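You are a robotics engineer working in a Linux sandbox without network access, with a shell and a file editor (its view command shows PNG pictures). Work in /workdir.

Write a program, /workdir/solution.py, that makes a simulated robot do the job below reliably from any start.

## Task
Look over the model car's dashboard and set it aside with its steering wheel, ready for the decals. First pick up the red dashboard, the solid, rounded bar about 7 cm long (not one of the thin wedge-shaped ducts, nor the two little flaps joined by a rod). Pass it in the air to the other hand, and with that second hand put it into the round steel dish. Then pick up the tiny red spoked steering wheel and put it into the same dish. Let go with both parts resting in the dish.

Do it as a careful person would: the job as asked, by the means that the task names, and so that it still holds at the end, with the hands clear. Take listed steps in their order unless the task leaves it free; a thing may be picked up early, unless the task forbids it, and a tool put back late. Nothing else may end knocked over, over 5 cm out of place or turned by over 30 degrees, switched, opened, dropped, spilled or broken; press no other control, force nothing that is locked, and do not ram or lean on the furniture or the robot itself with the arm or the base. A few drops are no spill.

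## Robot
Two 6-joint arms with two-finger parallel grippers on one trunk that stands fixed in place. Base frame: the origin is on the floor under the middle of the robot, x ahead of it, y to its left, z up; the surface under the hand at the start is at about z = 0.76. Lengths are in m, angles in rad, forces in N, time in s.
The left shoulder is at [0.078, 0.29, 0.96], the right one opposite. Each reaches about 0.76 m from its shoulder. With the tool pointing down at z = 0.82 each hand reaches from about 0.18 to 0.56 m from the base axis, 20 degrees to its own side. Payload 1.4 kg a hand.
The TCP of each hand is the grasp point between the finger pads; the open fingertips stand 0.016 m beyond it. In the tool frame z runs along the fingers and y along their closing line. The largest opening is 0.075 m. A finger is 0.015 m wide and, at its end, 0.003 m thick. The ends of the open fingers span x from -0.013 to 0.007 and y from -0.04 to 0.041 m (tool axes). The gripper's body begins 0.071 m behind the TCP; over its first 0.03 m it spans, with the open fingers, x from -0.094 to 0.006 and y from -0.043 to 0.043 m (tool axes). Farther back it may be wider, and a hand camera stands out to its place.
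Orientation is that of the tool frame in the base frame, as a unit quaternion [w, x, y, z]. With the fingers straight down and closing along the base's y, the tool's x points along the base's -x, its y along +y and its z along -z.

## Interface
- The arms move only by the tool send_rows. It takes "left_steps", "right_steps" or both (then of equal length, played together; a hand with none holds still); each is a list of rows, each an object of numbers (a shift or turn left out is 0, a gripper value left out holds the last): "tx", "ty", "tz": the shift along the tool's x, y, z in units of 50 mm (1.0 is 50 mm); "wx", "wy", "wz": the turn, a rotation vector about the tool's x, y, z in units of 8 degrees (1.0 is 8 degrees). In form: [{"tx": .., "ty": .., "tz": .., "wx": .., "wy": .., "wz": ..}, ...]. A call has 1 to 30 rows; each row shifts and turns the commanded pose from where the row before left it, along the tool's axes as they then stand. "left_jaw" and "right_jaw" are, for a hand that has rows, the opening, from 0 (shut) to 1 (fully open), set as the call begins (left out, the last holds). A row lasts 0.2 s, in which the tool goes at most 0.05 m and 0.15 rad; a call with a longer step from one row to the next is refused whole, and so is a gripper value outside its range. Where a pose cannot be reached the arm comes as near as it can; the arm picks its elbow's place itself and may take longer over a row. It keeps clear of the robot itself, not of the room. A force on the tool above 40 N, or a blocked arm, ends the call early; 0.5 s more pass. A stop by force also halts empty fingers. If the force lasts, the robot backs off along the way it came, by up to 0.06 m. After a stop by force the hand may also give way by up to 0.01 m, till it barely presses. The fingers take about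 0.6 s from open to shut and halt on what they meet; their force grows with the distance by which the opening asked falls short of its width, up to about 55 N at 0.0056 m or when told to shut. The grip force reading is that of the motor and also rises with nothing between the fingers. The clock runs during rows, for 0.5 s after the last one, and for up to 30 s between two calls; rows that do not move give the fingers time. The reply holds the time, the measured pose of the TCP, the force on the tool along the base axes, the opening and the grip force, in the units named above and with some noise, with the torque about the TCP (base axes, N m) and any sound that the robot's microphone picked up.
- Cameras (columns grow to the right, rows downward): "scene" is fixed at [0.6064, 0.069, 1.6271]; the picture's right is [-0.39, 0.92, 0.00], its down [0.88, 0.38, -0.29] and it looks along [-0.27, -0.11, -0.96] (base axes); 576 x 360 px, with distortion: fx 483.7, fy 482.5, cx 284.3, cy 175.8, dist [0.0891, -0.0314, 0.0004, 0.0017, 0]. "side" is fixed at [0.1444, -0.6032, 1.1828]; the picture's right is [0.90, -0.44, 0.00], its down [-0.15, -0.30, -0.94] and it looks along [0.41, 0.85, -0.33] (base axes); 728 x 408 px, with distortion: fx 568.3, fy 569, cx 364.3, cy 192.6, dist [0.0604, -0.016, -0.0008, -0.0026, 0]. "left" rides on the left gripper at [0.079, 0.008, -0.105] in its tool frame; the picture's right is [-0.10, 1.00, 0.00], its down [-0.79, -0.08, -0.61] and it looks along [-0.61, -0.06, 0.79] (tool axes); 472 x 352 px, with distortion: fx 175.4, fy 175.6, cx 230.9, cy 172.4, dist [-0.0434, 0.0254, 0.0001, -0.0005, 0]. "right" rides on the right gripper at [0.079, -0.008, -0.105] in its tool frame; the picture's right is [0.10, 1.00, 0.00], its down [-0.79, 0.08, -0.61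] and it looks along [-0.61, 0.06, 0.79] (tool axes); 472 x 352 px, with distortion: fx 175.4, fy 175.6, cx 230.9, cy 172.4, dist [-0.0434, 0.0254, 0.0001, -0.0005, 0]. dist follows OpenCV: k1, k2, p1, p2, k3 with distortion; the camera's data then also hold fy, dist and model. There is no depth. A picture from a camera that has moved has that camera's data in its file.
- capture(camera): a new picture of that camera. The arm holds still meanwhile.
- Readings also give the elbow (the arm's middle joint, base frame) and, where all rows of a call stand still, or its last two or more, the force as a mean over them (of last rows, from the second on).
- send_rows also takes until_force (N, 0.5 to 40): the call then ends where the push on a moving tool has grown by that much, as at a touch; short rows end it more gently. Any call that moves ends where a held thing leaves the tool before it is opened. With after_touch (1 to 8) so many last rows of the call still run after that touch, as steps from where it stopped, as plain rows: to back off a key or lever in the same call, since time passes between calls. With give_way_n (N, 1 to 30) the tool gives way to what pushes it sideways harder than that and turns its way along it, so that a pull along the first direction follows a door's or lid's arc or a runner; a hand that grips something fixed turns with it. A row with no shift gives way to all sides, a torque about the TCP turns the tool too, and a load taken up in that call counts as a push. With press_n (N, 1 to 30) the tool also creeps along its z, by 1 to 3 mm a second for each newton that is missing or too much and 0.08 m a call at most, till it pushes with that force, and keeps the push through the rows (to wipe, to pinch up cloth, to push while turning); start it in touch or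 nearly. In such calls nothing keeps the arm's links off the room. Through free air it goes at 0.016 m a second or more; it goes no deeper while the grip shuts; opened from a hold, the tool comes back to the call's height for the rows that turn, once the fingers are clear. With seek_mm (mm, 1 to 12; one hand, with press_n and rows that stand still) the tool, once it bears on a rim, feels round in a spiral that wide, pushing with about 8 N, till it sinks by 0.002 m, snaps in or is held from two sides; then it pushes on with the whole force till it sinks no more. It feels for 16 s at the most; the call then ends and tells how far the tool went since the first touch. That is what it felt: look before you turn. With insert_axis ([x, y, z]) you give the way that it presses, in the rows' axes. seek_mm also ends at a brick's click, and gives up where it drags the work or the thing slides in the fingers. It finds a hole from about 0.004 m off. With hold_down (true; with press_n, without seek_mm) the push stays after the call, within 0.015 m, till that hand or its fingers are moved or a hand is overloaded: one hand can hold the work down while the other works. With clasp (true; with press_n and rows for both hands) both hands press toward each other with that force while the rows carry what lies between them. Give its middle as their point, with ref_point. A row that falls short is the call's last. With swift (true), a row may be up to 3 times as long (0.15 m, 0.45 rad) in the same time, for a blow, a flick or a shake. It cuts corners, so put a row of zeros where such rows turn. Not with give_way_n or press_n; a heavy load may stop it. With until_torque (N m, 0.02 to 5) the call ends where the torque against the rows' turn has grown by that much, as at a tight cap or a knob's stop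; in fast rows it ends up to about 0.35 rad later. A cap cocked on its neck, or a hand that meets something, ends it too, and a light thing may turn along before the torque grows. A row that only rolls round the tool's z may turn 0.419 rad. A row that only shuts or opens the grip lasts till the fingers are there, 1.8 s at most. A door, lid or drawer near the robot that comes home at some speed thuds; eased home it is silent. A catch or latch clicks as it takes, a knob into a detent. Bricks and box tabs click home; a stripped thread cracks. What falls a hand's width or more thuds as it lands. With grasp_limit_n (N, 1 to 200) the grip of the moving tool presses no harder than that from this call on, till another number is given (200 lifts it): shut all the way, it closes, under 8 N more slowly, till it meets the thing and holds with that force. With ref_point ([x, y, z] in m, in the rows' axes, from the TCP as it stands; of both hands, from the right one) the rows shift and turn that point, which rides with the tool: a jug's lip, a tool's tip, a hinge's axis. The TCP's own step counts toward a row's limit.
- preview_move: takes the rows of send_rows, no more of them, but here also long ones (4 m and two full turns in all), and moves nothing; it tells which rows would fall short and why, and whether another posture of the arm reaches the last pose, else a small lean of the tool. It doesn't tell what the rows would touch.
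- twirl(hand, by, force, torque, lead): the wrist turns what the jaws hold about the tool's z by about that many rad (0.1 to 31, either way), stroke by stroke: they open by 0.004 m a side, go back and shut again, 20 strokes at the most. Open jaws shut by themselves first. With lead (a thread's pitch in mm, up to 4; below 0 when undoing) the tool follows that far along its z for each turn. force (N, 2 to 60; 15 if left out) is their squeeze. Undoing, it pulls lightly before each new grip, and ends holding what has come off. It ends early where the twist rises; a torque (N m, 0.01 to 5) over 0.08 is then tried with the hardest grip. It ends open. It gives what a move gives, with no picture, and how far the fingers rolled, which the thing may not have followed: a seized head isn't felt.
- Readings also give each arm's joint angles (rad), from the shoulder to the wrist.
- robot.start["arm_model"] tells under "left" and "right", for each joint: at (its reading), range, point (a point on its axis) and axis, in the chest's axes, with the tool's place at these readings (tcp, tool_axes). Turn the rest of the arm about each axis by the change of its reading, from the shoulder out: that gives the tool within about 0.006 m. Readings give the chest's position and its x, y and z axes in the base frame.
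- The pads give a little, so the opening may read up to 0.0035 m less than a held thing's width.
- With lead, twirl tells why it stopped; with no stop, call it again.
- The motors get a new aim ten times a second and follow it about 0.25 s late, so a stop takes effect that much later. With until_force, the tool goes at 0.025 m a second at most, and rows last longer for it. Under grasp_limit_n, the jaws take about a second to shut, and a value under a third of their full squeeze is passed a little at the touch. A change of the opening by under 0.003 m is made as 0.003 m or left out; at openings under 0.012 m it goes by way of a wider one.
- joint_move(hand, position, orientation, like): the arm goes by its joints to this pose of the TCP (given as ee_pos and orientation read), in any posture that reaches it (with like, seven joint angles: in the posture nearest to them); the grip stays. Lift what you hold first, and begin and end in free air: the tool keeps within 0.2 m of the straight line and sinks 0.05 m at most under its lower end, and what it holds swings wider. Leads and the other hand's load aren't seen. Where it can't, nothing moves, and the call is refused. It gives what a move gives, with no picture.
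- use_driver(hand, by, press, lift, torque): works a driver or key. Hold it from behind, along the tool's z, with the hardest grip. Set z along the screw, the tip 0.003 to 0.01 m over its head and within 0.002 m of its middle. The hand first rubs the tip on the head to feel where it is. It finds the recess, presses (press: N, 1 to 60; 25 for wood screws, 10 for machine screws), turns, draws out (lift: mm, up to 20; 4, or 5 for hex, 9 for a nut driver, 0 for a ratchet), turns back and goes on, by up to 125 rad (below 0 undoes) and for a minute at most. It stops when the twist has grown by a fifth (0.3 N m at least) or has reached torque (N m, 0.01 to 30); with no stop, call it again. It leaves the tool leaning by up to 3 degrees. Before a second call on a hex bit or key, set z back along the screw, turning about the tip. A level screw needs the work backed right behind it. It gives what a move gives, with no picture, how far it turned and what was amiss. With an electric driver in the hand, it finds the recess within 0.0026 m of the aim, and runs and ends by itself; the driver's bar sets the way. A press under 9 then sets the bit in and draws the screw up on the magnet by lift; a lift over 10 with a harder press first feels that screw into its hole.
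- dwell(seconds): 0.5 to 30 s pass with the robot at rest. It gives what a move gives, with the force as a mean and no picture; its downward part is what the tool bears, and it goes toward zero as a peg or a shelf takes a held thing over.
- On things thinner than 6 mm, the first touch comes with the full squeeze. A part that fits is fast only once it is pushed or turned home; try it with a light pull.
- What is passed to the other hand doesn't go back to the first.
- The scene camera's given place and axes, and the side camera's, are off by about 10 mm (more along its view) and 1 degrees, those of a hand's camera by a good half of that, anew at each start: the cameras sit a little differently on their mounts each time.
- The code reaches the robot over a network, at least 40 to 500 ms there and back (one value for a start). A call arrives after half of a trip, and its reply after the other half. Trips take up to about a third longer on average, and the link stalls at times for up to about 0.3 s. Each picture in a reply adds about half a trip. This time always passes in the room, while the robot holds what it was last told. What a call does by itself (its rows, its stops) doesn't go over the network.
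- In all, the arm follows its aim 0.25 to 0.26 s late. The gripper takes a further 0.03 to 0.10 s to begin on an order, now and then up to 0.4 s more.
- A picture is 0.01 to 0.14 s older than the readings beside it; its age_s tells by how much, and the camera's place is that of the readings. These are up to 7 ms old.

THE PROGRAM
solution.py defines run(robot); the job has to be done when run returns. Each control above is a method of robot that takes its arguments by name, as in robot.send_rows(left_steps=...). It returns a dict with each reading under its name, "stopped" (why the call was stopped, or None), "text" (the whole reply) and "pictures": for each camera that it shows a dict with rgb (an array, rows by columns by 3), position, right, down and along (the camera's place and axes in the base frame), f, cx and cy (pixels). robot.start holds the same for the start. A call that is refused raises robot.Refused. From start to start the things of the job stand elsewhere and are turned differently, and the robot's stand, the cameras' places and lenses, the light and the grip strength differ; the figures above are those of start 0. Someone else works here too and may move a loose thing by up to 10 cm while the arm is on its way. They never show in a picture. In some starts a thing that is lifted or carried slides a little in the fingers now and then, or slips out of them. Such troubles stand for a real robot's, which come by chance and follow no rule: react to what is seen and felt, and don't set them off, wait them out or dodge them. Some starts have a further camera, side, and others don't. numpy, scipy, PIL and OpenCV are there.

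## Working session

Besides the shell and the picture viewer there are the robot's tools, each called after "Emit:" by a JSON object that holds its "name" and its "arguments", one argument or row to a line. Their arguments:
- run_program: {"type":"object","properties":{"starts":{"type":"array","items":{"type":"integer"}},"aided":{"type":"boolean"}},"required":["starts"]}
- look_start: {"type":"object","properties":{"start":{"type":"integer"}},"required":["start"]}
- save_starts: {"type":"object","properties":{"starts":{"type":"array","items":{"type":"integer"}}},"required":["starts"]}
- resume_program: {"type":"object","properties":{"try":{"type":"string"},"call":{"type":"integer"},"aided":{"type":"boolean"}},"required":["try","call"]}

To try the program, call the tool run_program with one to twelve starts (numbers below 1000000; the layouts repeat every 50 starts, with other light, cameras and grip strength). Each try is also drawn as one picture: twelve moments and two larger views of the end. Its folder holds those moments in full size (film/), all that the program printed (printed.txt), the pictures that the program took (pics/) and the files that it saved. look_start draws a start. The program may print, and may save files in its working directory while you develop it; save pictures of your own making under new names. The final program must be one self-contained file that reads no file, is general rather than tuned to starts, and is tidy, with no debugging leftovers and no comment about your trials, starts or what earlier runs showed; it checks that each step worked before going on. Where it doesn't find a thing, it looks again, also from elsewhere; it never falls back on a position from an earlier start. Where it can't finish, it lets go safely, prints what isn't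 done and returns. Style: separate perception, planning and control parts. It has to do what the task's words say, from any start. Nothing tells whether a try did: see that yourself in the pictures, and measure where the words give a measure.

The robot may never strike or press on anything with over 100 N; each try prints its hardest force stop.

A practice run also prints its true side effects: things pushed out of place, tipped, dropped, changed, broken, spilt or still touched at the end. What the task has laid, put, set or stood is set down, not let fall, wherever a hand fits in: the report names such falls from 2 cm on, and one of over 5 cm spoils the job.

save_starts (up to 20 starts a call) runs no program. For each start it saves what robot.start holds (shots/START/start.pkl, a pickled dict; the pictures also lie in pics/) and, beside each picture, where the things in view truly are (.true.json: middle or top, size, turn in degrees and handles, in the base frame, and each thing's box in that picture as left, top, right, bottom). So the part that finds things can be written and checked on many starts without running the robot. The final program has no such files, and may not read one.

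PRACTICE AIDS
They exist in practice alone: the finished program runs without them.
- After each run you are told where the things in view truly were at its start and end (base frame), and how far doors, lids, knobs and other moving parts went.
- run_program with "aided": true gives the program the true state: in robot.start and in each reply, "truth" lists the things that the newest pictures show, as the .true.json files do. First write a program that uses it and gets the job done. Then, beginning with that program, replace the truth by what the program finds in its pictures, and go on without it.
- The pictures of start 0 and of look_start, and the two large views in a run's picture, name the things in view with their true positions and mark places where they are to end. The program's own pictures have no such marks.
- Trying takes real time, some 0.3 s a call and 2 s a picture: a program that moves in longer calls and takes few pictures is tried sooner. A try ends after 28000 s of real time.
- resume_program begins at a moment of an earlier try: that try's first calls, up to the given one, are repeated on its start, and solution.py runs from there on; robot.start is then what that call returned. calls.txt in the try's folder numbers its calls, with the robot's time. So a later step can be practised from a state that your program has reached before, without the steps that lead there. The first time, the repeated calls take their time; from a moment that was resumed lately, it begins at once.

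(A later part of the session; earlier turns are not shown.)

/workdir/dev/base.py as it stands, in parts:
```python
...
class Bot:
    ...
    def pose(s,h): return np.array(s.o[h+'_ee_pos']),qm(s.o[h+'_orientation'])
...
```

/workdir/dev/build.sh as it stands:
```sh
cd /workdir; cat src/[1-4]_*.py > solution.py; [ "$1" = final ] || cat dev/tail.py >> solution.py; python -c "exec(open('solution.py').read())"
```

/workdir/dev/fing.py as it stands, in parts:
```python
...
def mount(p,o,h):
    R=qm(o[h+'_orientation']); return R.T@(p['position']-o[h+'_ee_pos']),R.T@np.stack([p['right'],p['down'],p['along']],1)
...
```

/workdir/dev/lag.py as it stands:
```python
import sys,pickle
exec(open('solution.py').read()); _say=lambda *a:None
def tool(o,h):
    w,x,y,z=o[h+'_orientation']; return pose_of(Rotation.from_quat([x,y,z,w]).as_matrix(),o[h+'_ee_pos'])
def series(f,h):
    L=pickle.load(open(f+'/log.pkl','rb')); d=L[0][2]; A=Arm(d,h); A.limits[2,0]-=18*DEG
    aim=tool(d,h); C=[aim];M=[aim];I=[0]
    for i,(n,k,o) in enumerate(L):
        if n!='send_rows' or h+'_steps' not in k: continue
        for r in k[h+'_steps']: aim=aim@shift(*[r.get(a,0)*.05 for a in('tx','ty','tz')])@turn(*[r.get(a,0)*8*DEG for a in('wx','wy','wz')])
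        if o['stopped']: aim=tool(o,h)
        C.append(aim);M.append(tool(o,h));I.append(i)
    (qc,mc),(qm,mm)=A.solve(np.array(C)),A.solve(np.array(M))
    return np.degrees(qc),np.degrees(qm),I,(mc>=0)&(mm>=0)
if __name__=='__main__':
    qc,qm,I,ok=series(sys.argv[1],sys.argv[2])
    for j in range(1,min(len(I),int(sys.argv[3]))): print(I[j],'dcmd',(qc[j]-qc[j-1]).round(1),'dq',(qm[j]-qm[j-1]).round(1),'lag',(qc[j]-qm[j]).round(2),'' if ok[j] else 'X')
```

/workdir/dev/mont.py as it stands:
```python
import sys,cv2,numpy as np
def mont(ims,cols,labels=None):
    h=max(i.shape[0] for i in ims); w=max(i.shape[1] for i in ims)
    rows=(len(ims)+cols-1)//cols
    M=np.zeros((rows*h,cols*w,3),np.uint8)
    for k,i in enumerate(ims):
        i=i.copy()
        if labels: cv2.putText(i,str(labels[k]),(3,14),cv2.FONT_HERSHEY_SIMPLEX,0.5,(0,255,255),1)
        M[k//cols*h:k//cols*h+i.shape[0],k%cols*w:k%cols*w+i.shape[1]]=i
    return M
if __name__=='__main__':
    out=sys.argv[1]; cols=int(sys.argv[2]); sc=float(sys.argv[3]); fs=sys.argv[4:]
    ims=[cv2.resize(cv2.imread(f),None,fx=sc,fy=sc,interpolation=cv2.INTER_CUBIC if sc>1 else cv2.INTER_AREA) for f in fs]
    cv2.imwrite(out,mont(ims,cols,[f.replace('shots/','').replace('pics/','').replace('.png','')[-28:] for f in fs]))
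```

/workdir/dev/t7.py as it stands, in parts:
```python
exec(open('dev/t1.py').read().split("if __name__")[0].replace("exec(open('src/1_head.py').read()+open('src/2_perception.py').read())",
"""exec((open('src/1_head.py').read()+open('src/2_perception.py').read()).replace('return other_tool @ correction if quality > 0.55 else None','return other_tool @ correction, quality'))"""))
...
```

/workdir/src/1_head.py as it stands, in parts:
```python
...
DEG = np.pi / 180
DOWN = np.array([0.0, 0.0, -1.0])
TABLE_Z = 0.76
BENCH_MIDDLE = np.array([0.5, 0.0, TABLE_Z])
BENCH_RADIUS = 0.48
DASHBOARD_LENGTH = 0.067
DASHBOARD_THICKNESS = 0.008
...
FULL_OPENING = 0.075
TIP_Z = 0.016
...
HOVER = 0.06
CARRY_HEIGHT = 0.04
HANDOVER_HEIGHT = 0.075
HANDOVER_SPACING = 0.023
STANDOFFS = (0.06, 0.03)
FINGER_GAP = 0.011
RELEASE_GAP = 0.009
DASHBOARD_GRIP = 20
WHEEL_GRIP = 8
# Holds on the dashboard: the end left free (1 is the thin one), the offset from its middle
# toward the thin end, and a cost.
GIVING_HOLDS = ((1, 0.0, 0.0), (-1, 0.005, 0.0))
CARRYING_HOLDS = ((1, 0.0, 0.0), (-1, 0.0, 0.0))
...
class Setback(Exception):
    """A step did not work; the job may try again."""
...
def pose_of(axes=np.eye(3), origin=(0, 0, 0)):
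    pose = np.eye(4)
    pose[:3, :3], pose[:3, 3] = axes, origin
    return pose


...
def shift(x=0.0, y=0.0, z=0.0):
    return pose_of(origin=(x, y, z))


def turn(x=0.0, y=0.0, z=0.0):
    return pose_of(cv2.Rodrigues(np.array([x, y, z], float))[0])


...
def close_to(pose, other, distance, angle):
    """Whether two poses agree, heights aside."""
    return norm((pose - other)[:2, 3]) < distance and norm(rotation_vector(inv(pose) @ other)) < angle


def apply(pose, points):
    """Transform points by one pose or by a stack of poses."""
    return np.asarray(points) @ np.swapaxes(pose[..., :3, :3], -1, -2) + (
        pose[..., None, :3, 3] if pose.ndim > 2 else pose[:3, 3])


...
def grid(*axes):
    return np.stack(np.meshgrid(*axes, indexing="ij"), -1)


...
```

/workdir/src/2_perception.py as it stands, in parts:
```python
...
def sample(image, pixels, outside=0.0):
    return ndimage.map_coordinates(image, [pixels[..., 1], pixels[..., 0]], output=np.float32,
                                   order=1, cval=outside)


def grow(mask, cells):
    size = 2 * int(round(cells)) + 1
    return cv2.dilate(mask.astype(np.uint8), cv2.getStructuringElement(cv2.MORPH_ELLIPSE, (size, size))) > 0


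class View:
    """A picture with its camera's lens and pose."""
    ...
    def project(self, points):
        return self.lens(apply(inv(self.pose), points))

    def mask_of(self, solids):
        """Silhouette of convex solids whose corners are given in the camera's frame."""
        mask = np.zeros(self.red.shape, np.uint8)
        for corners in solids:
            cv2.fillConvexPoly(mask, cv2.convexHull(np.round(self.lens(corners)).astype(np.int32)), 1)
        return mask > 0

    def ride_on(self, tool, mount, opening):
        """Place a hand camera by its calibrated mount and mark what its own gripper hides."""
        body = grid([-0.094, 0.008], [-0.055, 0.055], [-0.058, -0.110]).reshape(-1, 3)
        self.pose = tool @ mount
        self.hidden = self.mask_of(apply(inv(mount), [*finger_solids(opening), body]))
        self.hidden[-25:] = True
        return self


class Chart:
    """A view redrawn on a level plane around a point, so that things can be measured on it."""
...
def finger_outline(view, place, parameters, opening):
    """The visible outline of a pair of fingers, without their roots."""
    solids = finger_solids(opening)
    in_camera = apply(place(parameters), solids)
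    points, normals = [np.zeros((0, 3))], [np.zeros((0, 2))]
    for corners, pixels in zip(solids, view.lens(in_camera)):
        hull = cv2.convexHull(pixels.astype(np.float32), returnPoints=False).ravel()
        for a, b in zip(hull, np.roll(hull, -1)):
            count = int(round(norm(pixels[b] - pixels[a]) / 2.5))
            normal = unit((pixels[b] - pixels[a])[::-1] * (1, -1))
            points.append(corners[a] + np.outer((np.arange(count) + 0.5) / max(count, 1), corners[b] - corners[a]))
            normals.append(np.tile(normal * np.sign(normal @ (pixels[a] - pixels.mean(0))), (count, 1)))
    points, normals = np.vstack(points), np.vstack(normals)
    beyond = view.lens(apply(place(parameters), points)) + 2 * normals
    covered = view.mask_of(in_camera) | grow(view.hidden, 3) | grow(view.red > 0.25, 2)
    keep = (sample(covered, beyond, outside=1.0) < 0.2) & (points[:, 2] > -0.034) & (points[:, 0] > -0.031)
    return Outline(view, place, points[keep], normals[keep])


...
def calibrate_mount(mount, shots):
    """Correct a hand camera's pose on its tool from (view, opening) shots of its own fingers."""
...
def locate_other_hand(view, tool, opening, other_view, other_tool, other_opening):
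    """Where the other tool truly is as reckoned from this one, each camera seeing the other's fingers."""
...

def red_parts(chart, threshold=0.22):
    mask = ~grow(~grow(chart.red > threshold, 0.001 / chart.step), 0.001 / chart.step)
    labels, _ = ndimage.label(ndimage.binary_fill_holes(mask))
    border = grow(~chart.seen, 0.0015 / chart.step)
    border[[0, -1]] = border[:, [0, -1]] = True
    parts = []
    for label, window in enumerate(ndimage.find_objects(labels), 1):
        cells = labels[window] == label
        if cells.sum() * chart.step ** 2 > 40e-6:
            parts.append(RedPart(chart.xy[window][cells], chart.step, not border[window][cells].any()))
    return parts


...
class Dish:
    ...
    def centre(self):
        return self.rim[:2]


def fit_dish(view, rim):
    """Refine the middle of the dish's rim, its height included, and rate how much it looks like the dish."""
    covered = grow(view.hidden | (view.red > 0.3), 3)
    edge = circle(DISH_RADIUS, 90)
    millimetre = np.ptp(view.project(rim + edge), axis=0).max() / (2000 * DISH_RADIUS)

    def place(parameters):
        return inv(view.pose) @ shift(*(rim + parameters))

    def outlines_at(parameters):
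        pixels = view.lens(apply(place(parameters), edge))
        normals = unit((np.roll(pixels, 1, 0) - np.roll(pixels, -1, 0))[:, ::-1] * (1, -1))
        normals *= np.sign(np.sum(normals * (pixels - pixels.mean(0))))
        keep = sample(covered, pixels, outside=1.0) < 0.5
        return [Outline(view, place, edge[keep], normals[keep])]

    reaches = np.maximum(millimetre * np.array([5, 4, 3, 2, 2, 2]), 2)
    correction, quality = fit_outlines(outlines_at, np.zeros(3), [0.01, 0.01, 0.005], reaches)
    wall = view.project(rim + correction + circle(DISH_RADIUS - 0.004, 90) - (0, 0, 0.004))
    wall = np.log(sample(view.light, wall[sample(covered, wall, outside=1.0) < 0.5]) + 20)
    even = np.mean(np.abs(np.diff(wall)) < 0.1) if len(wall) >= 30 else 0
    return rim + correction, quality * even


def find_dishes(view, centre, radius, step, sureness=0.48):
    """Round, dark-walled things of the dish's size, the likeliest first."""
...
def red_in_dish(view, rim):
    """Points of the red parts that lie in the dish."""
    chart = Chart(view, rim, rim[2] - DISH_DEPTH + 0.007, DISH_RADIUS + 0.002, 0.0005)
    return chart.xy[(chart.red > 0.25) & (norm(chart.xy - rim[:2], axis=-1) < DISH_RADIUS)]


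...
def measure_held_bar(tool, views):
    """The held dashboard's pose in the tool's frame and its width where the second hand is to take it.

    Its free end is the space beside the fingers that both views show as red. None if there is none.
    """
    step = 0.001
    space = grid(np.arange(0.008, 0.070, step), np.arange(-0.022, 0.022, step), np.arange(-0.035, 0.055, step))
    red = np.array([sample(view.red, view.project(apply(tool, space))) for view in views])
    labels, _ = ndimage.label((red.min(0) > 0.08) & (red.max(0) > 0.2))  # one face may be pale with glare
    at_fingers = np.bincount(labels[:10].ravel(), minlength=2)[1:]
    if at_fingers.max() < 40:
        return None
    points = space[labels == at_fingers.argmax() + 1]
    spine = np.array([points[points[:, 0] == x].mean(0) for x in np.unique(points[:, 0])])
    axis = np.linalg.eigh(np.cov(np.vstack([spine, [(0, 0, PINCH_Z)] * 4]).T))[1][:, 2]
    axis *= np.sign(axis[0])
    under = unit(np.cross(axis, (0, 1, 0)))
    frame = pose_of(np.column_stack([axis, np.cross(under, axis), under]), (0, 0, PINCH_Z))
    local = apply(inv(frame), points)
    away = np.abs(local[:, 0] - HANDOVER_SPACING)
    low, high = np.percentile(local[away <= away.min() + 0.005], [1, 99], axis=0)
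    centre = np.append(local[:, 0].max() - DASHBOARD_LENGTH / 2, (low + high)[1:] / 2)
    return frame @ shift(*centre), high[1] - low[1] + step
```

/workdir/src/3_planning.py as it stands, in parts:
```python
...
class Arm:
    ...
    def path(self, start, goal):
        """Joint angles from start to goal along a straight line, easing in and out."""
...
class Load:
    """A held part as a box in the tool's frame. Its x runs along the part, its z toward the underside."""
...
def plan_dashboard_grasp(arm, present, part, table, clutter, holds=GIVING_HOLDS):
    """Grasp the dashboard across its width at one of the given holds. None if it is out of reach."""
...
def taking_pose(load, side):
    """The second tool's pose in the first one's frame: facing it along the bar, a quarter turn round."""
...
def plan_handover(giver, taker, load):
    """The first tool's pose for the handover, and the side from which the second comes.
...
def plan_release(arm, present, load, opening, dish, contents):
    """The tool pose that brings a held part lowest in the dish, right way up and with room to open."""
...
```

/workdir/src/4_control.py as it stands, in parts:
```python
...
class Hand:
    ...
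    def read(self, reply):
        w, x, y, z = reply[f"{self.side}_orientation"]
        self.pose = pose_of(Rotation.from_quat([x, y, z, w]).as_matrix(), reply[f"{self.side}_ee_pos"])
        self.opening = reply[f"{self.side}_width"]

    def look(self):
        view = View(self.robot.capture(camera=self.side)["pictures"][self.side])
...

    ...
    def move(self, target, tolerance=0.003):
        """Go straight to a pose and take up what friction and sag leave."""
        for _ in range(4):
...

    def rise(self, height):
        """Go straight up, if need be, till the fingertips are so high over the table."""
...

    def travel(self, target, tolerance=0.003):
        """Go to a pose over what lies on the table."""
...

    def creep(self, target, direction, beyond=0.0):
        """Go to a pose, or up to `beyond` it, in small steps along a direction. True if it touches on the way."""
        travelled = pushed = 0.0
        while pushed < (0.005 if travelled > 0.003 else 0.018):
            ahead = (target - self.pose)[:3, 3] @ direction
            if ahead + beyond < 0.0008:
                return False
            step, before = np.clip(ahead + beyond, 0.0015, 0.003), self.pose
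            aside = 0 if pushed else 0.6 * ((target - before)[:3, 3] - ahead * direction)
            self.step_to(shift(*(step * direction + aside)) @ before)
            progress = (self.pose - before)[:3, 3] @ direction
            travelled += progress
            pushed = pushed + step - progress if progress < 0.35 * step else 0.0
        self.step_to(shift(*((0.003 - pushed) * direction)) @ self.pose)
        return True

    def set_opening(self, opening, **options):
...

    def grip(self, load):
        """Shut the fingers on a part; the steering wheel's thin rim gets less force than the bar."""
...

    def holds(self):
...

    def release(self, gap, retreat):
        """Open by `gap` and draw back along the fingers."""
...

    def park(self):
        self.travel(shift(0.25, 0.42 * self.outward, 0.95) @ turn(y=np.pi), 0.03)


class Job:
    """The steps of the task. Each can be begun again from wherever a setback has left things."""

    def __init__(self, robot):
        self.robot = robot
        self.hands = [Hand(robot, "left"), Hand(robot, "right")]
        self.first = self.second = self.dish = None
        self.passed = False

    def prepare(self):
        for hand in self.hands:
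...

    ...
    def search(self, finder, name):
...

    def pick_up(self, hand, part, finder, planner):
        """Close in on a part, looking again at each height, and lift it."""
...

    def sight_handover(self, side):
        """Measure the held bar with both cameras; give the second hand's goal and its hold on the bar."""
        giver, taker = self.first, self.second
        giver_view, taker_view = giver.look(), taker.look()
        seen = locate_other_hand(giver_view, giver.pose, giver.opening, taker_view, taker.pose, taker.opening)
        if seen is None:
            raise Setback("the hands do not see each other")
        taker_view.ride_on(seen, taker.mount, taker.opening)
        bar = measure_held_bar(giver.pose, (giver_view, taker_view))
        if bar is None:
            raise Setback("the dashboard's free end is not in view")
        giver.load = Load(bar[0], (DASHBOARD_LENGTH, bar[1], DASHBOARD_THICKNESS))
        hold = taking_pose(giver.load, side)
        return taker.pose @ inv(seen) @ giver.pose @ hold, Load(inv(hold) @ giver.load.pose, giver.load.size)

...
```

View /workdir/dev/m.png

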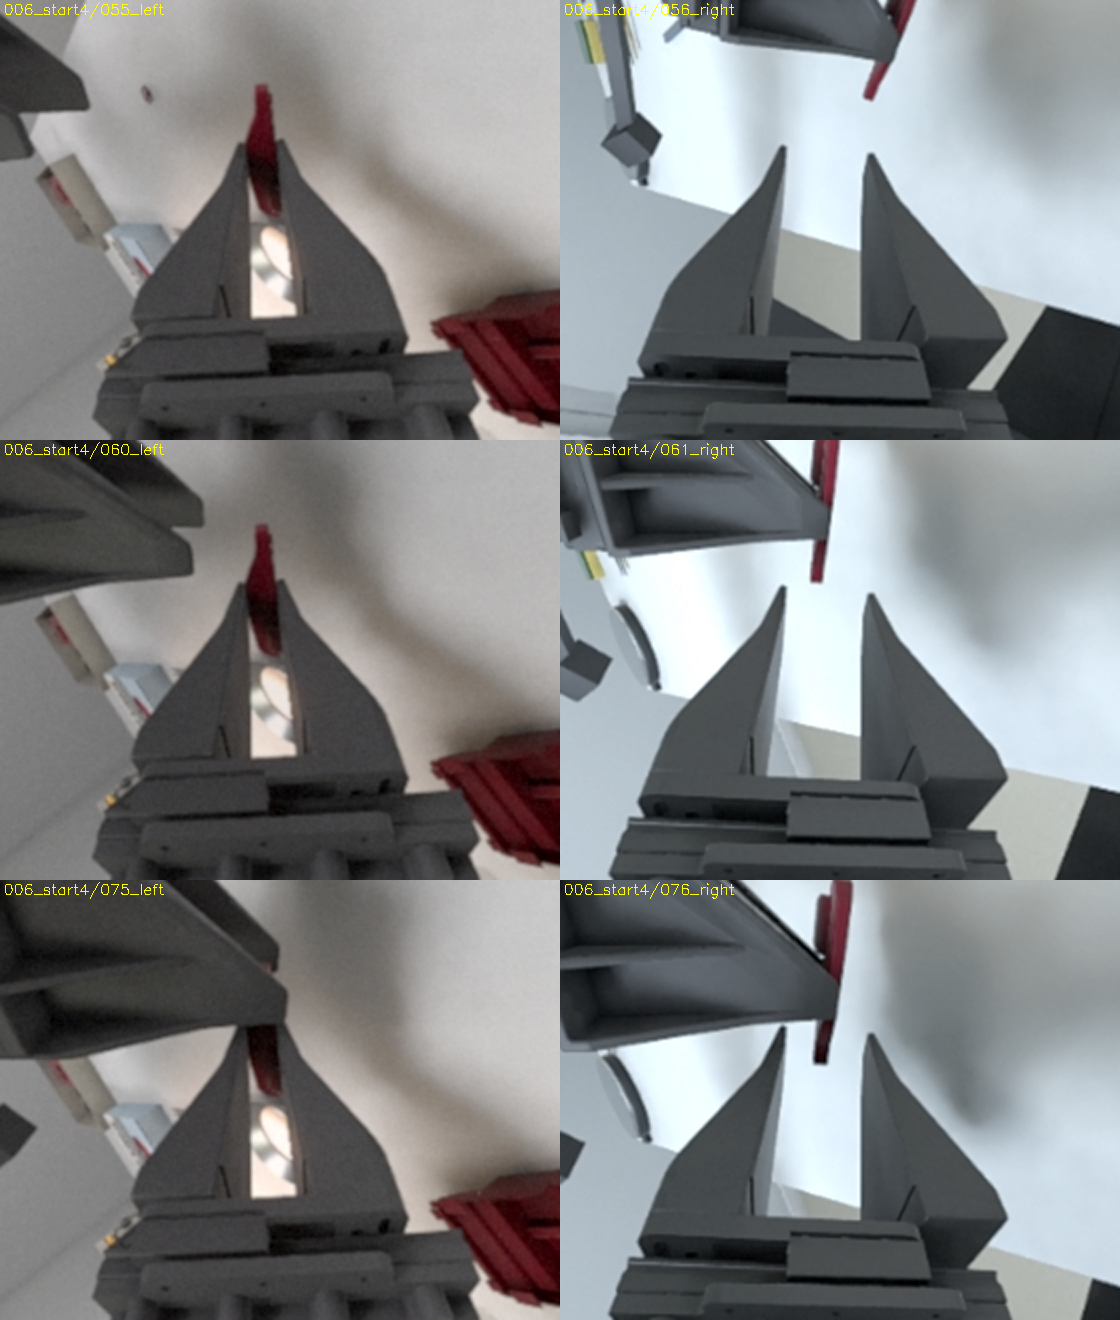

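```bash
cd /workdir && sed -n 22,75p runs/006_start1/trace.txt | cut -c1-150; python dev/lag.py runs/006_start1 left 42 | cut -c1-170
```

```text
    plan_dashboard_grasp Grasp([[509.8  41.4 777.1] ypr[126.  20. 180.]], 0.0367, Load([[ 5.9  0.  11.3] ypr[ 0. 20.  0.]], (0.0670, 0.0147, 0.0080)),
14 31.6 pick_up>travel l 30 [[494.2  64.7 843.8] ypr[129.  19. 180.]] F [-5.2, 3.7, -0.5] w 25.3 g 0.0  
15 33.9 pick_up>travel l 8 [[509.2  42.3 837.6] ypr[ 126.   20. -180.]] F [-5.7, 4.2, 0.6] w 25.3 g 0.0  
16 35.2 pick_up>set_opening l 1 [[508.8  41.2 837.4] ypr[ 126.   20. -180.]] F [-5.0, 2.8, -0.3] w 75.0 g 0.1  
17 capture {'camera': 'left'} [('dashboard', [0.505, 0.044, 0.765], -57.0, 0), ('arts dish', [0.593, -0.028, 0.768], 94.0, 0), ('ing wheel', [0.536, -
    find_dashboards (Part([510.5  32.9] -57 L70 mis0.6 True))
    clutter_around arr(907, 2)
    plan_dashboard_grasp Grasp([[512.8  32.3 777.1] ypr[123.  20. 180.]], 0.0361, Load([[ 5.9  0.  11.3] ypr[ 0. 20.  0.]], (0.0670, 0.0141, 0.0080)),
18 38.5 pick_up>travel l 9 [[512.2  32.6 798.6] ypr[123.  20. 180.]] F [-5.2, 2.3, 1.2] w 75.0 g 0.0  
19 39.5 pick_up>set_opening l 1 [[512.2  32.1 798.7] ypr[123.  20. 180.]] F [-3.8, 1.5, 1.2] w 36.0 g 0.1  
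20 capture {'camera': 'left'} [('dashboard', [0.505, 0.044, 0.765], -57.0, 0), ('arts dish', [0.593, -0.028, 0.768], 94.0, 0), ('ing wheel', [0.536, -
    find_dashboards (Part([506.6  33.6] -56 L66 mis1.0 True))
21 41.8 pick_up>creep l 6 [[508.9  33.2 792.1] ypr[ 123.   20. -180.]] F [2.6, -1.6, 0.8] w 36.0 g 0.0  
22 43.5 pick_up>creep l 5 [[509.4  32.5 790.6] ypr[ 123.   20. -180.]] F [2.4, -1.4, 1.1] w 36.0 g 0.1  
23 45.2 pick_up>creep l 5 [[508.2  33.1 787.1] ypr[ 123.   20. -180.]] F [2.2, -0.3, 0.1] w 36.0 g 0.1  
24 46.9 pick_up>creep l 5 [[509.6  32.2 786.9] ypr[ 123.   20. -180.]] F [-0.1, 0.8, 1.4] w 36.0 g 0.1  
25 48.7 pick_up>creep l 5 [[510.6  31.8 786.3] ypr[123.  20. 180.]] F [0.0, -0.7, 1.8] w 36.0 g 0.1  
26 50.4 pick_up>creep l 5 [[510.3  31.7 786.3] ypr[123.  20. 180.]] F [-3.1, 2.4, 0.3] w 36.0 g 0.1  
27 capture {'camera': 'left'} [('dashboard', [0.505, 0.044, 0.765], -57.0, 0), ('arts dish', [0.593, -0.028, 0.768], 94.0, 0), ('ing wheel', [0.536, -
    find_dashboards ()
28 52.7 pick_up>rise l 6 [[508.9  32.7 788.7] ypr[ 123.   20. -180.]] F [-2.2, 1.7, -0.2] w 36.0 g 0.0  
29 55.4 pick_up>travel l 10 [[508.2  34.  831.7] ypr[ 123.   19. -180.]] F [-0.6, 0.6, -1.8] w 36.0 g 0.0  
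30 57.3 pick_up>travel l 6 [[509.1  33.2 837. ] ypr[123.  20. 180.]] F [4.1, -1.5, -0.7] w 36.0 g 0.0  
31 58.6 pick_up>set_opening l 1 [[509.2  32.6 838.5] ypr[ 124.   20. -180.]] F [4.3, -1.5, -0.7] w 75.0 g 0.1  
32 capture {'camera': 'left'} [('dashboard', [0.505, 0.044, 0.765], -57.0, 0), ('arts dish', [0.593, -0.028, 0.768], 94.0, 0), ('ing wheel', [0.536, -
    find_dashboards (Part([507.7  38. ] -57 L66 mis0.4 True))
    clutter_around arr(1033, 2)
    plan_dashboard_grasp Grasp([[509.9  37.4 786.3] ypr[123.  20. 180.]], 0.0358, Load([[ 5.9  0.  11.3] ypr[ 0. 20.  0.]], (0.0670, 0.0138, 0.0080)),
33 61.9 pick_up>travel l 9 [[510.6  34.6 815.3] ypr[123.  21. 180.]] F [-1.4, -0.1, 1.7] w 75.0 g 0.1  
34 63.9 pick_up>travel l 6 [[508.6  37.8 804.9] ypr[ 124.   20. -180.]] F [-1.4, 0.5, 0.0] w 75.0 g 0.0  
35 65.1 pick_up>set_opening l 1 [[508.5  37.6 804.9] ypr[ 124.   20. -180.]] F [-0.7, 0.5, 2.0] w 36.0 g 0.1  
36 capture {'camera': 'left'} [('dashboard', [0.505, 0.044, 0.765], -57.0, 0), ('arts dish', [0.593, -0.028, 0.768], 94.0, 0), ('ing wheel', [0.536, -
    find_dashboards (Part([504.5  42.3] -56 L65 mis1.2 True))
37 67.4 pick_up>creep l 6 [[507.2  39.1 801.1] ypr[ 124.   19. -180.]] F [1.2, -1.3, 0.4] w 36.0 g 0.2  
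38 69.3 pick_up>creep l 6 [[506.7  40.6 798.6] ypr[ 124.   19. -180.]] F [2.2, -1.9, 0.9] w 36.0 g 0.0  
39 71.1 pick_up>creep l 5 [[506.5  41.8 795.8] ypr[ 124.   19. -180.]] F [2.6, -0.6, 0.7] w 36.0 g 0.1  
40 72.8 pick_up>creep l 5 [[507.1  41.6 793.9] ypr[ 124.   20. -180.]] F [-1.0, -0.9, 0.8] w 36.0 g 0.0  
41 74.5 pick_up>creep l 5 [[506.7  42.6 790.5] ypr[ 124.   20. -180.]] F [2.3, -1.1, 1.0] w 36.0 g 0.0  
42 76.2 pick_up>creep l 5 [[507.5  41.9 789.9] ypr[124.  20. 180.]] F [-0.7, -0.5, 1.1] w 36.0 g 0.1  
43 78.0 pick_up>creep l 5 [[507.6  41.7 787.3] ypr[ 124.   20. -180.]] F [-1.5, 0.7, 1.6] w 36.0 g 0.0  
44 79.7 pick_up>creep l 5 [[507.6  41.8 784.4] ypr[124.  20. 180.]] F [0.4, 0.0, 1.6] w 36.0 g 0.1  
45 81.4 pick_up>creep l 5 [[506.7  41.7 782.8] ypr[ 124.   20. -180.]] F [-1.7, 0.7, 2.1] w 36.0 g 0.2  
46 83.1 pick_up>creep l 5 [[506.8  41.9 782.6] ypr[ 124.   20. -180.]] F [-1.5, 1.0, 2.9] w 35.8 g 0.0  
47 84.8 pick_up>creep l 5 [[506.8  41.8 782.4] ypr[ 124.   20. -180.]] F [-1.7, 0.3, 3.9] w 35.8 g 0.1  
48 86.5 pick_up>creep l 5 [[506.8  41.9 782.7] ypr[ 124.   20. -180.]] F [-0.8, 0.5, 3.6] w 35.8 g 0.0  
49 capture {'camera': 'left'} [('dashboard', [0.505, 0.044, 0.765], -57.0, 0), ('arts dish', [0.593, -0.028, 0.768], 94.0, 0), ('ing wheel', [0.536, -
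    find_dashboards (Part([501.4  44.3] -52 L57 mis8.8 True))
50 89.4 pick_up>grip>set_opening l 1 [[508.3  41.  782.3] ypr[123.  20. 180.]] F [5.2, -2.3, 2.1] w 13.2 g 16.2  
51 90.5 pick_up>grip>holds l 2 [[508.7  41.9 782.1] ypr[123.  20. 180.]] F [1.0, -1.4, 2.7] w 13.2 g 15.9  
52 93.1 pick_up>rise l 9 [[508.2  43.  819.3] ypr[ 124.   20. -180.]] F [-2.3, 0.0, -2.0] w 13.0 g 16.0  
53 94.4 pick_up>holds l 2 [[506.8  42.3 820.1] ypr[ 123.   20. -180.]] F [-6.9, 4.2, -1.5] w 13.0 g 16.1  
    plan_handover ([[418.    4.4 843.9] ypr[ 144.   14. -133.]], 1.0000)
54 99.3 hand_over>travel l 19 [[416.8   4.7 843.8] ypr[ 144.   14. -133.]] F [7.0, -2.8, 0.3] w 13.0 g 15.9  
55 101.1 hand_over>set_opening r 1 [[ 250.6 -420.5  948.6] ypr[-180.   -0.  180.]] F [-1.1, 0.5, -1.0] w 31.6 g 0.0  
3 dcmd [0. 0. 0. 0. 0. 0.] dq [-0.  -0.   0.  -0.   0.   0.1] lag [ 0.05  0.02 -0.03  0.01 -0.   -0.07] 
7 dcmd [-59.9 -23.4  31.9  -8.1   0.2 -60. ] dq [-59.6 -23.8  32.2  -7.7   0.8 -60. ] lag [-0.26  0.41 -0.32 -0.34 -0.65 -0.08] 
8 dcmd [-1.7  0.6 -0.4 -0.1  0.  -1.8] dq [-1.5  0.6 -0.4  0.  -0.  -1.4] lag [-0.49  0.41 -0.28 -0.46 -0.6  -0.42] 
11 dcmd [-0.2  0.2 -0.3 -0.3 -0.5 -0.2] dq [-0.5  0.4 -0.4 -0.3 -0.7 -0.3] lag [-0.28  0.26 -0.2  -0.46 -0.44 -0.24] 
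14 dcmd [ 55.8  49.1 -44.5 -21.4  -6.8   5.8] dq [ 55.3  48.5 -43.9 -22.3  -7.1   5.7] lag [ 0.29  0.9  -0.79  0.41 -0.16 -0.24] 
15 dcmd [ 1.2  6.  -9.3  2.5 -1.1 -1.9] dq [ 1.2  6.1 -9.6  2.8 -1.1 -1.8] lag [ 0.27  0.81 -0.51  0.05 -0.17 -0.29] 
16 dcmd [0. 0. 0. 0. 0. 0.] dq [ 0.1  0.2 -0.4  0.3  0.   0. ] lag [ 0.13  0.6  -0.15 -0.21 -0.19 -0.31] 
18 dcmd [ 0.6  4.7  0.3 -5.  -0.5 -1.9] dq [ 0.6  4.4  0.7 -5.  -0.5 -2. ] lag [ 0.12  0.91 -0.58 -0.18 -0.25 -0.13] 
19 dcmd [0. 0. 0. 0. 0. 0.] dq [-0.  -0.1  0.1 -0.2 -0.2  0. ] lag [ 0.15  0.98 -0.72  0.01 -0.02 -0.15] 
21 dcmd [ 0.1 -0.6  1.9 -1.1  0.   0.1] dq [ 0.1  0.2  1.1 -0.7  0.1  0. ] lag [ 0.1   0.18  0.07 -0.33 -0.12 -0.13] 
22 dcmd [ 0.   0.3  0.2 -0.4  0.   0. ] dq [ 0.   0.1  0.3 -0.6 -0.1 -0.1] lag [ 0.11  0.42  0.04 -0.19  0.01 -0.  ] 
23 dcmd [-0.   0.1  0.5 -0.6 -0.  -0. ] dq [ 0.  -0.1  1.  -0.9  0.2  0.2] lag [ 0.04  0.64 -0.43  0.15 -0.15 -0.2 ] 
24 dcmd [-0.   0.4  0.  -0.4 -0.  -0. ] dq [-0.   0.2 -0.3 -0.1 -0.1 -0. ] lag [ 0.05  0.79 -0.1  -0.13 -0.03 -0.17] 
25 dcmd [-0.   0.2  0.3 -0.5 -0.  -0. ] dq [ 0.  -0.   0.2 -0.5  0.1 -0.1] lag [ 0.02  1.04 -0.07 -0.07 -0.16 -0.11] 
26 dcmd [-0.  -0.3 -0.2  0.4 -0.  -0. ] dq [-0.   0.1 -0.1  0.2 -0.1 -0. ] lag [ 0.03  0.65 -0.11  0.13 -0.04 -0.1 ] 
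28 dcmd [-0.  -0.8 -0.5  0.9 -0.   0. ] dq [ 0.  -0.1 -0.4  1.   0.1  0. ] lag [ 0.02 -0.01 -0.24  0.04 -0.15 -0.12] 
29 dcmd [-0.1 -3.9 -4.9  8.  -0.   0.3] dq [-0.1 -2.7 -4.9  8.  -0.  -0. ] lag [ 0.06 -1.15 -0.23  0.12 -0.11  0.17] 
30 dcmd [ 0.  -0.5  0.   0.   0.   0.3] dq [ 0.  -0.5 -0.3  0.3  0.  -0.1] lag [ 0.07 -1.16  0.08 -0.16 -0.08  0.52] 
31 dcmd [0. 0. 0. 0. 0. 0.] dq [ 0.  -0.1 -0.2  0.1 -0.   0.4] lag [ 0.06 -1.07  0.25 -0.26 -0.04  0.08] 
33 dcmd [-0.5  2.2  5.  -6.1  0.  -0.6] dq [-0.2  0.3  4.9 -6.   0.  -0.3] lag [-0.21  0.82  0.32 -0.32 -0.05 -0.22] 
34 dcmd [-0.3  0.9  0.1 -0.2 -0.1 -0.3] dq [-0.2  1.   0.4 -0.3 -0.2 -0.2] lag [-0.21  0.75 -0.03 -0.2   0.02 -0.3 ] 
35 dcmd [0. 0. 0. 0. 0. 0.] dq [ 0.1  0.1 -0.3  0.2  0.1  0. ] lag [-0.27  0.62  0.25 -0.45 -0.11 -0.33] 
37 dcmd [-0.2 -0.7  1.6 -1.  -0.1 -0.2] dq [-0.1  0.   0.8 -0.6 -0.   0.1] lag [-0.38 -0.07  1.01 -0.84 -0.17 -0.57] 
38 dcmd [-0.1 -0.1  0.5 -0.5 -0.  -0.1] dq [-0.1 -0.   0.6 -0.4 -0.  -0.1] lag [-0.39 -0.13  0.95 -0.88 -0.17 -0.56] 
39 dcmd [-0.1  0.2  0.3 -0.4 -0.  -0.1] dq [-0.1  0.   0.6 -0.6 -0.  -0.1] lag [-0.35  0.07  0.59 -0.6  -0.16 -0.52] 
40 dcmd [-0.   0.4  0.1 -0.3 -0.  -0. ] dq [-0.   0.1  0.4 -0.6  0.   0. ] lag [-0.34  0.35  0.39 -0.3  -0.17 -0.53] 
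41 dcmd [ 0.   0.2  0.3 -0.5  0.   0. ] dq [-0.  -0.1  1.  -1.   0.1 -0. ] lag [-0.3   0.63 -0.23  0.19 -0.27 -0.49] 
42 dcmd [ 0.1  0.3  0.1 -0.5  0.   0.1] dq [ 0.   0.1  0.  -0.3  0.   0. ] lag [-0.27  0.87 -0.13  0.04 -0.27 -0.47] 
43 dcmd [ 0.   0.2  0.3 -0.5  0.  -0. ] dq [-0.   0.2  0.1 -0.4 -0.1 -0.1] lag [-0.25  0.84 -0.   -0.07 -0.14 -0.41] 
44 dcmd [ 0.   0.1  0.5 -0.6  0.   0. ] dq [ 0.   0.1  0.5 -0.7  0.1  0. ] lag [-0.25  0.84  0.02  0.05 -0.26 -0.4 ] 
45 dcmd [ 0.   0.1  0.5 -0.6  0.   0. ] dq [ 0.  -0.1  0.5 -0.4 -0.1  0. ] lag [-0.23  1.03 -0.   -0.13 -0.14 -0.4 ] 
46 dcmd [-0.   0.2  0.2 -0.5 -0.  -0. ] dq [-0.  0.  0. -0. -0. -0.] lag [-0.22  1.23  0.2  -0.56 -0.13 -0.38] 
47 dcmd [ 0.   0.2  0.2 -0.4  0.   0. ] dq [ 0.  0. -0. -0.  0.  0.] lag [-0.23  1.39  0.42 -0.91 -0.14 -0.39] 
48 dcmd [ 0.  -0.4 -0.2  0.6 -0.   0. ] dq [-0. -0.  0.  0. -0. -0.] lag [-0.22  0.98  0.17 -0.34 -0.13 -0.38] 
50 dcmd [0. 0. 0. 0. 0. 0.] dq [ 0.1  0.1 -0.1 -0.3  0.2 -0.3] lag [-0.31  0.86  0.27  0.01 -0.34 -0.05] 
51 dcmd [0. 0. 0. 0. 0. 0.] dq [-0.1  0.   0.  -0.  -0.   0. ] lag [-0.2   0.85  0.23  0.04 -0.33 -0.1 ] 
52 dcmd [-0.  -4.3 -4.3  6.9 -0.   0. ] dq [-0.2 -2.6 -4.   7.  -0.3 -0. ] lag [-0.03 -0.85 -0.06 -0.04 -0.06 -0.09] 
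53 dcmd [0. 0. 0. 0. 0. 0.] dq [ 0.2  0.1 -0.4  0.7  0.1  0. ] lag [-0.22 -0.94  0.36 -0.7  -0.21 -0.13] 
54 dcmd [ -4.2   3.2   1.2  12.2 -39.4  10.9] dq [ -4.1   2.    1.5  11.5 -39.1  10.7] lag [-0.29  0.25  0.01  0.   -0.47  0.03] 
76 dcmd [0. 0. 0. 0. 0. 0.] dq [-0.1  0.2 -0.2  0.2 -0.3  0. ] lag [-0.19  0.02  0.16 -0.18 -0.21  0.  ] 
77 dcmd [-1.9 -7.7  8.7 -1.2 11.8  0.1] dq [-1.  -7.1  8.  -2.9  9.2  0.7] lag [-1.1  -0.6   0.79  1.49  2.37 -0.59] 
```

```bash
cd /workdir && cat > dev/lib.py <<'EOF'
import sys,pickle,glob; sys.path.insert(0,'/workdir/dev')
from mont import mont
exec(''.join(open(f).read() for f in sorted(glob.glob('/workdir/src/[1-4]_*.py'))))
np.set_printoptions(suppress=True,linewidth=200,precision=4)
def tool(o,h):
    w,x,y,z=o[h+'_orientation']; return pose_of(Rotation.from_quat([x,y,z,w]).as_matrix(),o[h+'_ee_pos'])
class Run:
    "views[i] = (camera, View, tool pose, opening, truth, rgb) for call i"
    def __init__(s,f):
        s.L=L=pickle.load(open(f+'/log.pkl','rb')); o=L[0][2]; shots={'left':[],'right':[]}; s.mount={}; s.stated={}; s.raw={}
        for i,(n,k,r) in enumerate(L):
            if 'left_width' in r: o=r
            if n=='capture':
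                c=k['camera']; p=r['pictures'][c]; s.raw[i]=(c,p,o,r.get('truth'))
                if c in shots and len(shots[c])<2:
                    v=View(p); shots[c].append((v,o[c+'_width']))
                    if len(shots[c])==1: s.stated[c]=inv(tool(L[0][2],c))@v.pose
        import os
        if os.path.exists(f+'/mount.pkl'): s.mount=pickle.load(open(f+'/mount.pkl','rb'))
        else:
            s.mount={c:calibrate_mount(s.stated[c],shots[c])[0] for c in shots}
            try: pickle.dump(s.mount,open(f+'/mount.pkl','wb'))
            except Exception: pass
    def view(s,i):
        c,p,o,t=s.raw[i]; v=View(p); v.rgb=p['rgb']; v.cam=c; v.truth={x['name']:x for x in t or []}
        if c in s.mount:
            v.tool=v.pose@inv(s.stated[c]); v.opening=o[c+'_width']; v.ride_on(v.tool,s.mount[c],v.opening)
        return v
def chart_rgb(v,centre,z,radius,step):
    o=np.arange(-radius,radius,step); px=v.project(grid(centre[0]+o,centre[1]+o,[z])[:,:,0])
    return np.stack([sample(v.rgb[...,k].astype(np.float32),px) for k in(2,1,0)],-1).astype(np.uint8)
def heat(a,lo,hi): return cv2.applyColorMap((np.clip((a-lo)/(hi-lo),0,1)*255).astype(np.uint8),cv2.COLORMAP_TURBO)
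EOF
cat > dev/g1.py <<'EOF'
exec(open('dev/lib.py').read())
R=Run('runs/006_start1'); ims=[]
for i in (17,20,27,49):
    v=R.view(i); c=np.array([0.506,0.038]); ch=Chart(v,c,0.769,0.06,0.0004)
    ims+= [chart_rgb(v,c,0.769,0.06,0.0004),heat(ch.red,-0.2,0.6)]
cv2.imwrite('dev/m.png',mont(ims,4))
EOF
python dev/g1.py
```

```text
(no output)
```

View /workdir/dev/m.png

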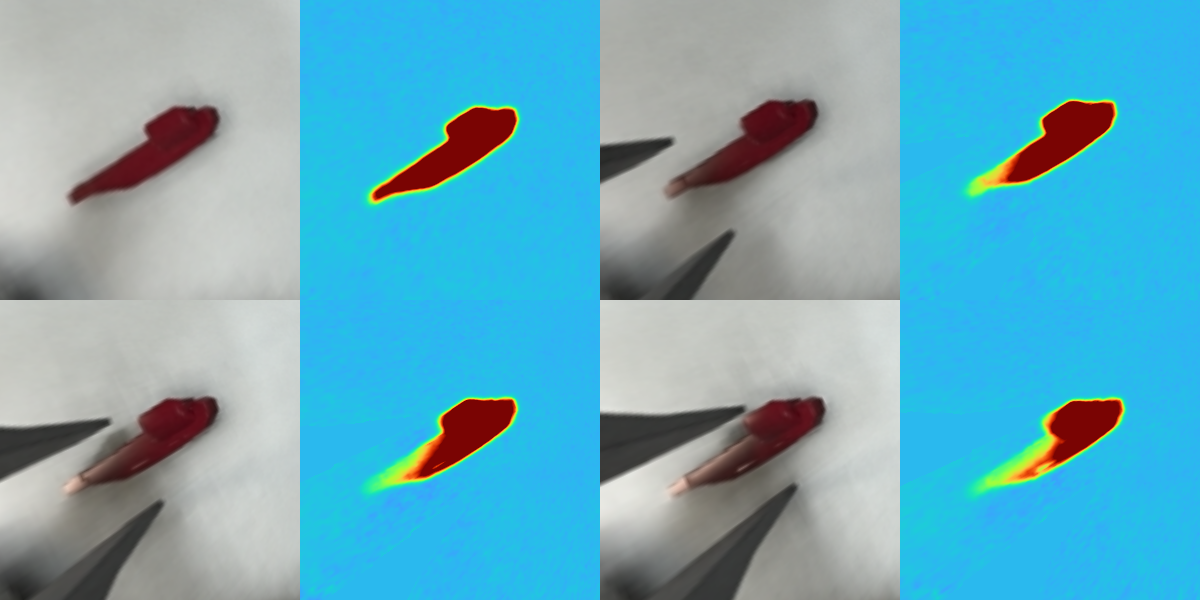

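```bash
cd /workdir && python - <<'EOF'
import re
p='src/2_perception.py'; s=open(p).read()
s=s.replace('''def red_parts(chart, threshold=0.22):
    mask = ~grow(~grow(chart.red > threshold, 0.001 / chart.step), 0.001 / chart.step)
    labels, _''','''def red_parts(chart):
    """The red patches on a chart, including stretches that are pale with glare."""
    threshold = np.clip(0.45 * ndimage.maximum_filter(chart.red, int(0.007 / chart.step)), 0.09, 0.22)
    mask = ~grow(~grow(chart.red > threshold, 0.001 / chart.step), 0.001 / chart.step)
    labels, _''')
s=s.replace('''        if cells.sum() * chart.step ** 2 > 40e-6:''','''        if cells.sum() * chart.step ** 2 > 40e-6 and chart.red[window][cells].max() > 0.25:''')
s=s.replace('''    def ride_on(self, tool, mount, opening):
        """Place a hand camera by its calibrated mount and mark what its own gripper hides."""''','''    def hide(self, points):
        """Mark what a convex solid hides."""
        self.hidden |= self.mask_of([apply(inv(self.pose), points)])

    def ride_on(self, tool, mount, opening):
        """Place a hand camera by its calibrated mount and mark what its own gripper hides."""''')
s=s.replace('''    return rim + correction, quality * even
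''','''    return (rim + correction if millimetre > 0.75 else rim), quality * even
''')
s=s.replace('''"""Refine the middle of the dish's rim, its height included, and rate how much it looks like the dish."""''','''"""Rate how much a round thing looks like the dish and, if it is seen from close by, refine its rim's middle."""''')
s=s.replace('''    return frame @ shift(*centre), high[1] - low[1] + step
''','''    plausible = np.all(np.abs(centre) < (0.02, 0.008, 0.01)) and np.all((high - low)[1:] < (0.026, 0.02))
    return (frame @ shift(*centre), high[1] - low[1] + step) if plausible else None
''')
s=s.replace("that both views show as red. None if there is none.","that both views show as red. None if that is unclear.")
open(p,'w').write(s)
p='src/1_head.py'; s=open(p).read()
s=s.replace("HANDOVER_HEIGHT = 0.075","HANDOVER_HEIGHT = 0.06").replace("STANDOFFS = (0.06, 0.03)\n","STANDOFFS = (0.06, 0.03)\nTAKING_OPENING = 0.032\n")
s=s.replace("WHEEL_GRIP = 8\n","WHEEL_GRIP = 8\nSETBACKS_ALLOWED = 10\n")
s=s.replace('DOWN = np.array([0.0, 0.0, -1.0])\n','DOWN = np.array([0.0, 0.0, -1.0])\nNO_POINTS = np.zeros((0, 2))\n')
open(p,'w').write(s)

p='src/4_control.py'; s=open(p).read()
s=s.replace("while pushed < (0.005 if travelled > 0.003 else 0.018):","while pushed < (0.008 if travelled > 0.003 else 0.018):")
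s=s.replace('''    def park(self):
        self.travel(shift(0.25, 0.42 * self.outward, 0.95) @ turn(y=np.pi), 0.03)
''','''    def park(self):
        """Get out of the way; with a part in the fingers, stay low over the table."""
        x, y, z = (0.40, 0.24, TABLE_Z + CARRY_HEIGHT + TIP_Z) if self.load else (0.25, 0.42, 0.95)
        place = shift(x, y * self.outward, z) @ turn(y=np.pi)
        if not close_to(self.pose, place, 0.03, 10 * DEG):
            self.travel(place, 0.03)

    def set_down(self):
        """Put the held part on the table."""
        self.park()
        self.creep(shift(z=-CARRY_HEIGHT) @ self.pose, DOWN, beyond=0.02)
        self.release(2 * FINGER_GAP, HOVER)
''')
i=s.index('    def sight_handover(self, side):')
s=s[:i]+'''    def sight_handover(self, side, measure):
        """Look through both hands' cameras; give the second hand's goal and its hold on the bar."""
        giver, taker = self.first, self.second
        if not giver.holds():
            raise Setback("the dashboard slipped out")
        giver_view, taker_view = giver.look(), taker.look()
        seen = locate_other_hand(giver_view, giver.pose, giver.opening, taker_view, taker.pose, taker.opening)
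        if seen is None:
            raise Setback("the hands do not see each other")
        bar = measure and measure_held_bar(giver.pose, (giver_view, taker_view.ride_on(seen, taker.mount, taker.opening)))
        if bar:
            giver.load = Load(bar[0], (DASHBOARD_LENGTH, bar[1], DASHBOARD_THICKNESS))
        hold = taking_pose(giver.load, side)
        return taker.pose @ inv(seen) @ giver.pose @ hold, Load(inv(hold) @ giver.load.pose, giver.load.size)

    def take_bar(self, side):
        """Steer the second hand's fingers around the bar's free end and shut them."""
        giver, taker = self.first, self.second
        goal = giver.pose @ taking_pose(giver.load, side)
        for standoff in STANDOFFS:
            taker.move(goal @ shift(z=-standoff))
            goal, load = self.sight_handover(side, measure=True)
        taker.creep(goal, goal[:3, 2])
        for _ in range(4):
            goal, load = self.sight_handover(side, measure=False)
            if np.all(np.abs((inv(taker.pose) @ goal)[:3, 3]) < 0.003):
                return taker.grip(load)
            taker.move(goal, 0.0015)
        raise Setback("the second hand could not be set around the dashboard")

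    def hand_over(self):
        giver, taker = self.first, self.second
        pose, side = plan_handover(giver.arm, taker.arm, giver.load)
        giver.travel(pose, 0.005)
        taker.set_opening(TAKING_OPENING)
        try:
            self.take_bar(side)
        except Setback:
            taker.release(TAKING_OPENING - taker.opening, STANDOFFS[0])
            raise
        giver.release(0.016, 0.05)
        if not taker.holds():
            raise Setback("the dashboard fell during the handover")
        self.passed = True

    def sight_dish(self, hand):
        """Find the dish anew from close by, and give the view."""
        view = hand.look()
        if hand.load:
            view.hide(apply(hand.pose @ hand.load.pose, grid(*[[-1, 1]] * 3).reshape(-1, 3) * np.add(hand.load.size, 0.006) / 2))
        for radius, sureness in ((0.05, 0.2), (0.13, 0.45)):
            for dish in find_dishes(view, np.append(self.dish.centre, TABLE_Z), radius + 0.05, 0.001, sureness):
                if norm(dish.centre - self.dish.centre) < radius:
                    self.dish = dish
                    return view
        self.dish = None
        raise Setback("the dish is no longer where it was seen")

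    def lay_in_dish(self, hand):
        """Lower the held part into the dish beside what lies there, looking again at each height, and let go."""
        level, planned = 0, None
        for _ in range(10):
            if level == 0:
                planned = self.dish
                pose = plan_release(hand.arm, hand.pose, hand.load, hand.opening + RELEASE_GAP, self.dish,
                                    self.dish.centre + self.contents)[0]
                if pose is None:
                    raise Setback("the dish is out of reach")
            target = shift(*(self.dish.rim - planned.rim)) @ pose
            if level < 2:
                hand.rise(0.028)
                hand.travel(shift(z=(0.035, 0.02)[level]) @ target)
            else:
                hand.creep(shift(z=0.002) @ target, DOWN)
            if not hand.holds():
                raise Setback("the part slipped out")
            view = self.sight_dish(hand)
            target = shift(*(self.dish.rim - planned.rim)) @ pose
            if not close_to(hand.pose, target, 0.02, 20 * DEG):
                level = 0
            elif level < 2:
                level += close_to(hand.pose, target, 0.005, 10 * DEG) or level == 0
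            elif close_to(hand.pose, target, 0.005, 10 * DEG):
                return hand.release(RELEASE_GAP, 0.05)
            else:
                level = 1
        raise Setback("the part could not be lowered into the dish")

    def inspect_dish(self, hand):
        """What lies in the dish, as points from its middle."""
        hand.set_opening(FULL_OPENING)
        view = self.sight_dish(hand)
        self.contents = red_in_dish(view, self.dish.rim) - self.dish.centre

    def choose_hands(self, part):
        """Let the hand pick first with which both the grasp and the other hand's reach to the dish are easiest."""
        def cost(hands):
            grasp = plan_dashboard_grasp(hands[0].arm, hands[0].pose, part, TABLE_Z, NO_POINTS)
            if grasp is None:
                return np.inf
            load = Load(inv(taking_pose(grasp.load, hands[0].outward)) @ grasp.load.pose, grasp.load.size)
            return grasp.cost + plan_release(hands[1].arm, hands[1].pose, load, 0.015, self.dish, NO_POINTS)[1]

        self.first, self.second = min((self.hands, self.hands[::-1]), key=cost)

    def stow_dashboard(self):
        self.dish = self.dish or self.search(find_dishes, "dish")
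        if not self.passed:
            if not (self.first and self.first.holds()):
                part = self.search(find_dashboards, "dashboard")
                if not self.first:
                    self.choose_hands(part)
                self.pick_up(self.first, part, find_dashboards, plan_dashboard_grasp)
            self.hand_over()
        self.first.park()
        if not self.second.holds():
            self.pick_up(self.second, self.search(find_dashboards, "dashboard"), find_dashboards,
                         partial(plan_dashboard_grasp, holds=CARRYING_HOLDS))
        self.lay_in_dish(self.second)
        self.inspect_dish(self.second)

    def stow_wheel(self):
        hand = self.second
        self.dish = self.dish or self.search(find_dishes, "dish")
        if not hand.holds():
            self.pick_up(hand, self.search(find_wheels, "steering wheel"), find_wheels, plan_wheel_grasp)
        self.lay_in_dish(hand)
        self.inspect_dish(hand)


def run(robot):
    job = Job(robot)
    job.prepare()
    for step in (job.stow_dashboard, job.stow_wheel):
        for _ in range(3):
            try:
                step()
                break
            except (Setback, robot.Refused) as setback:
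                print("setback:", setback)
        else:
            print("not done")
            break
    for hand in job.hands:
        hand.park()
'''
s=s.replace("        self.passed = False\n","        self.passed = False\n        self.contents = NO_POINTS\n",1).replace("np.zeros((0, 2))","NO_POINTS")
open(p,'w').write(s)
EOF
sh dev/build.sh
```

```text
(no output)
```

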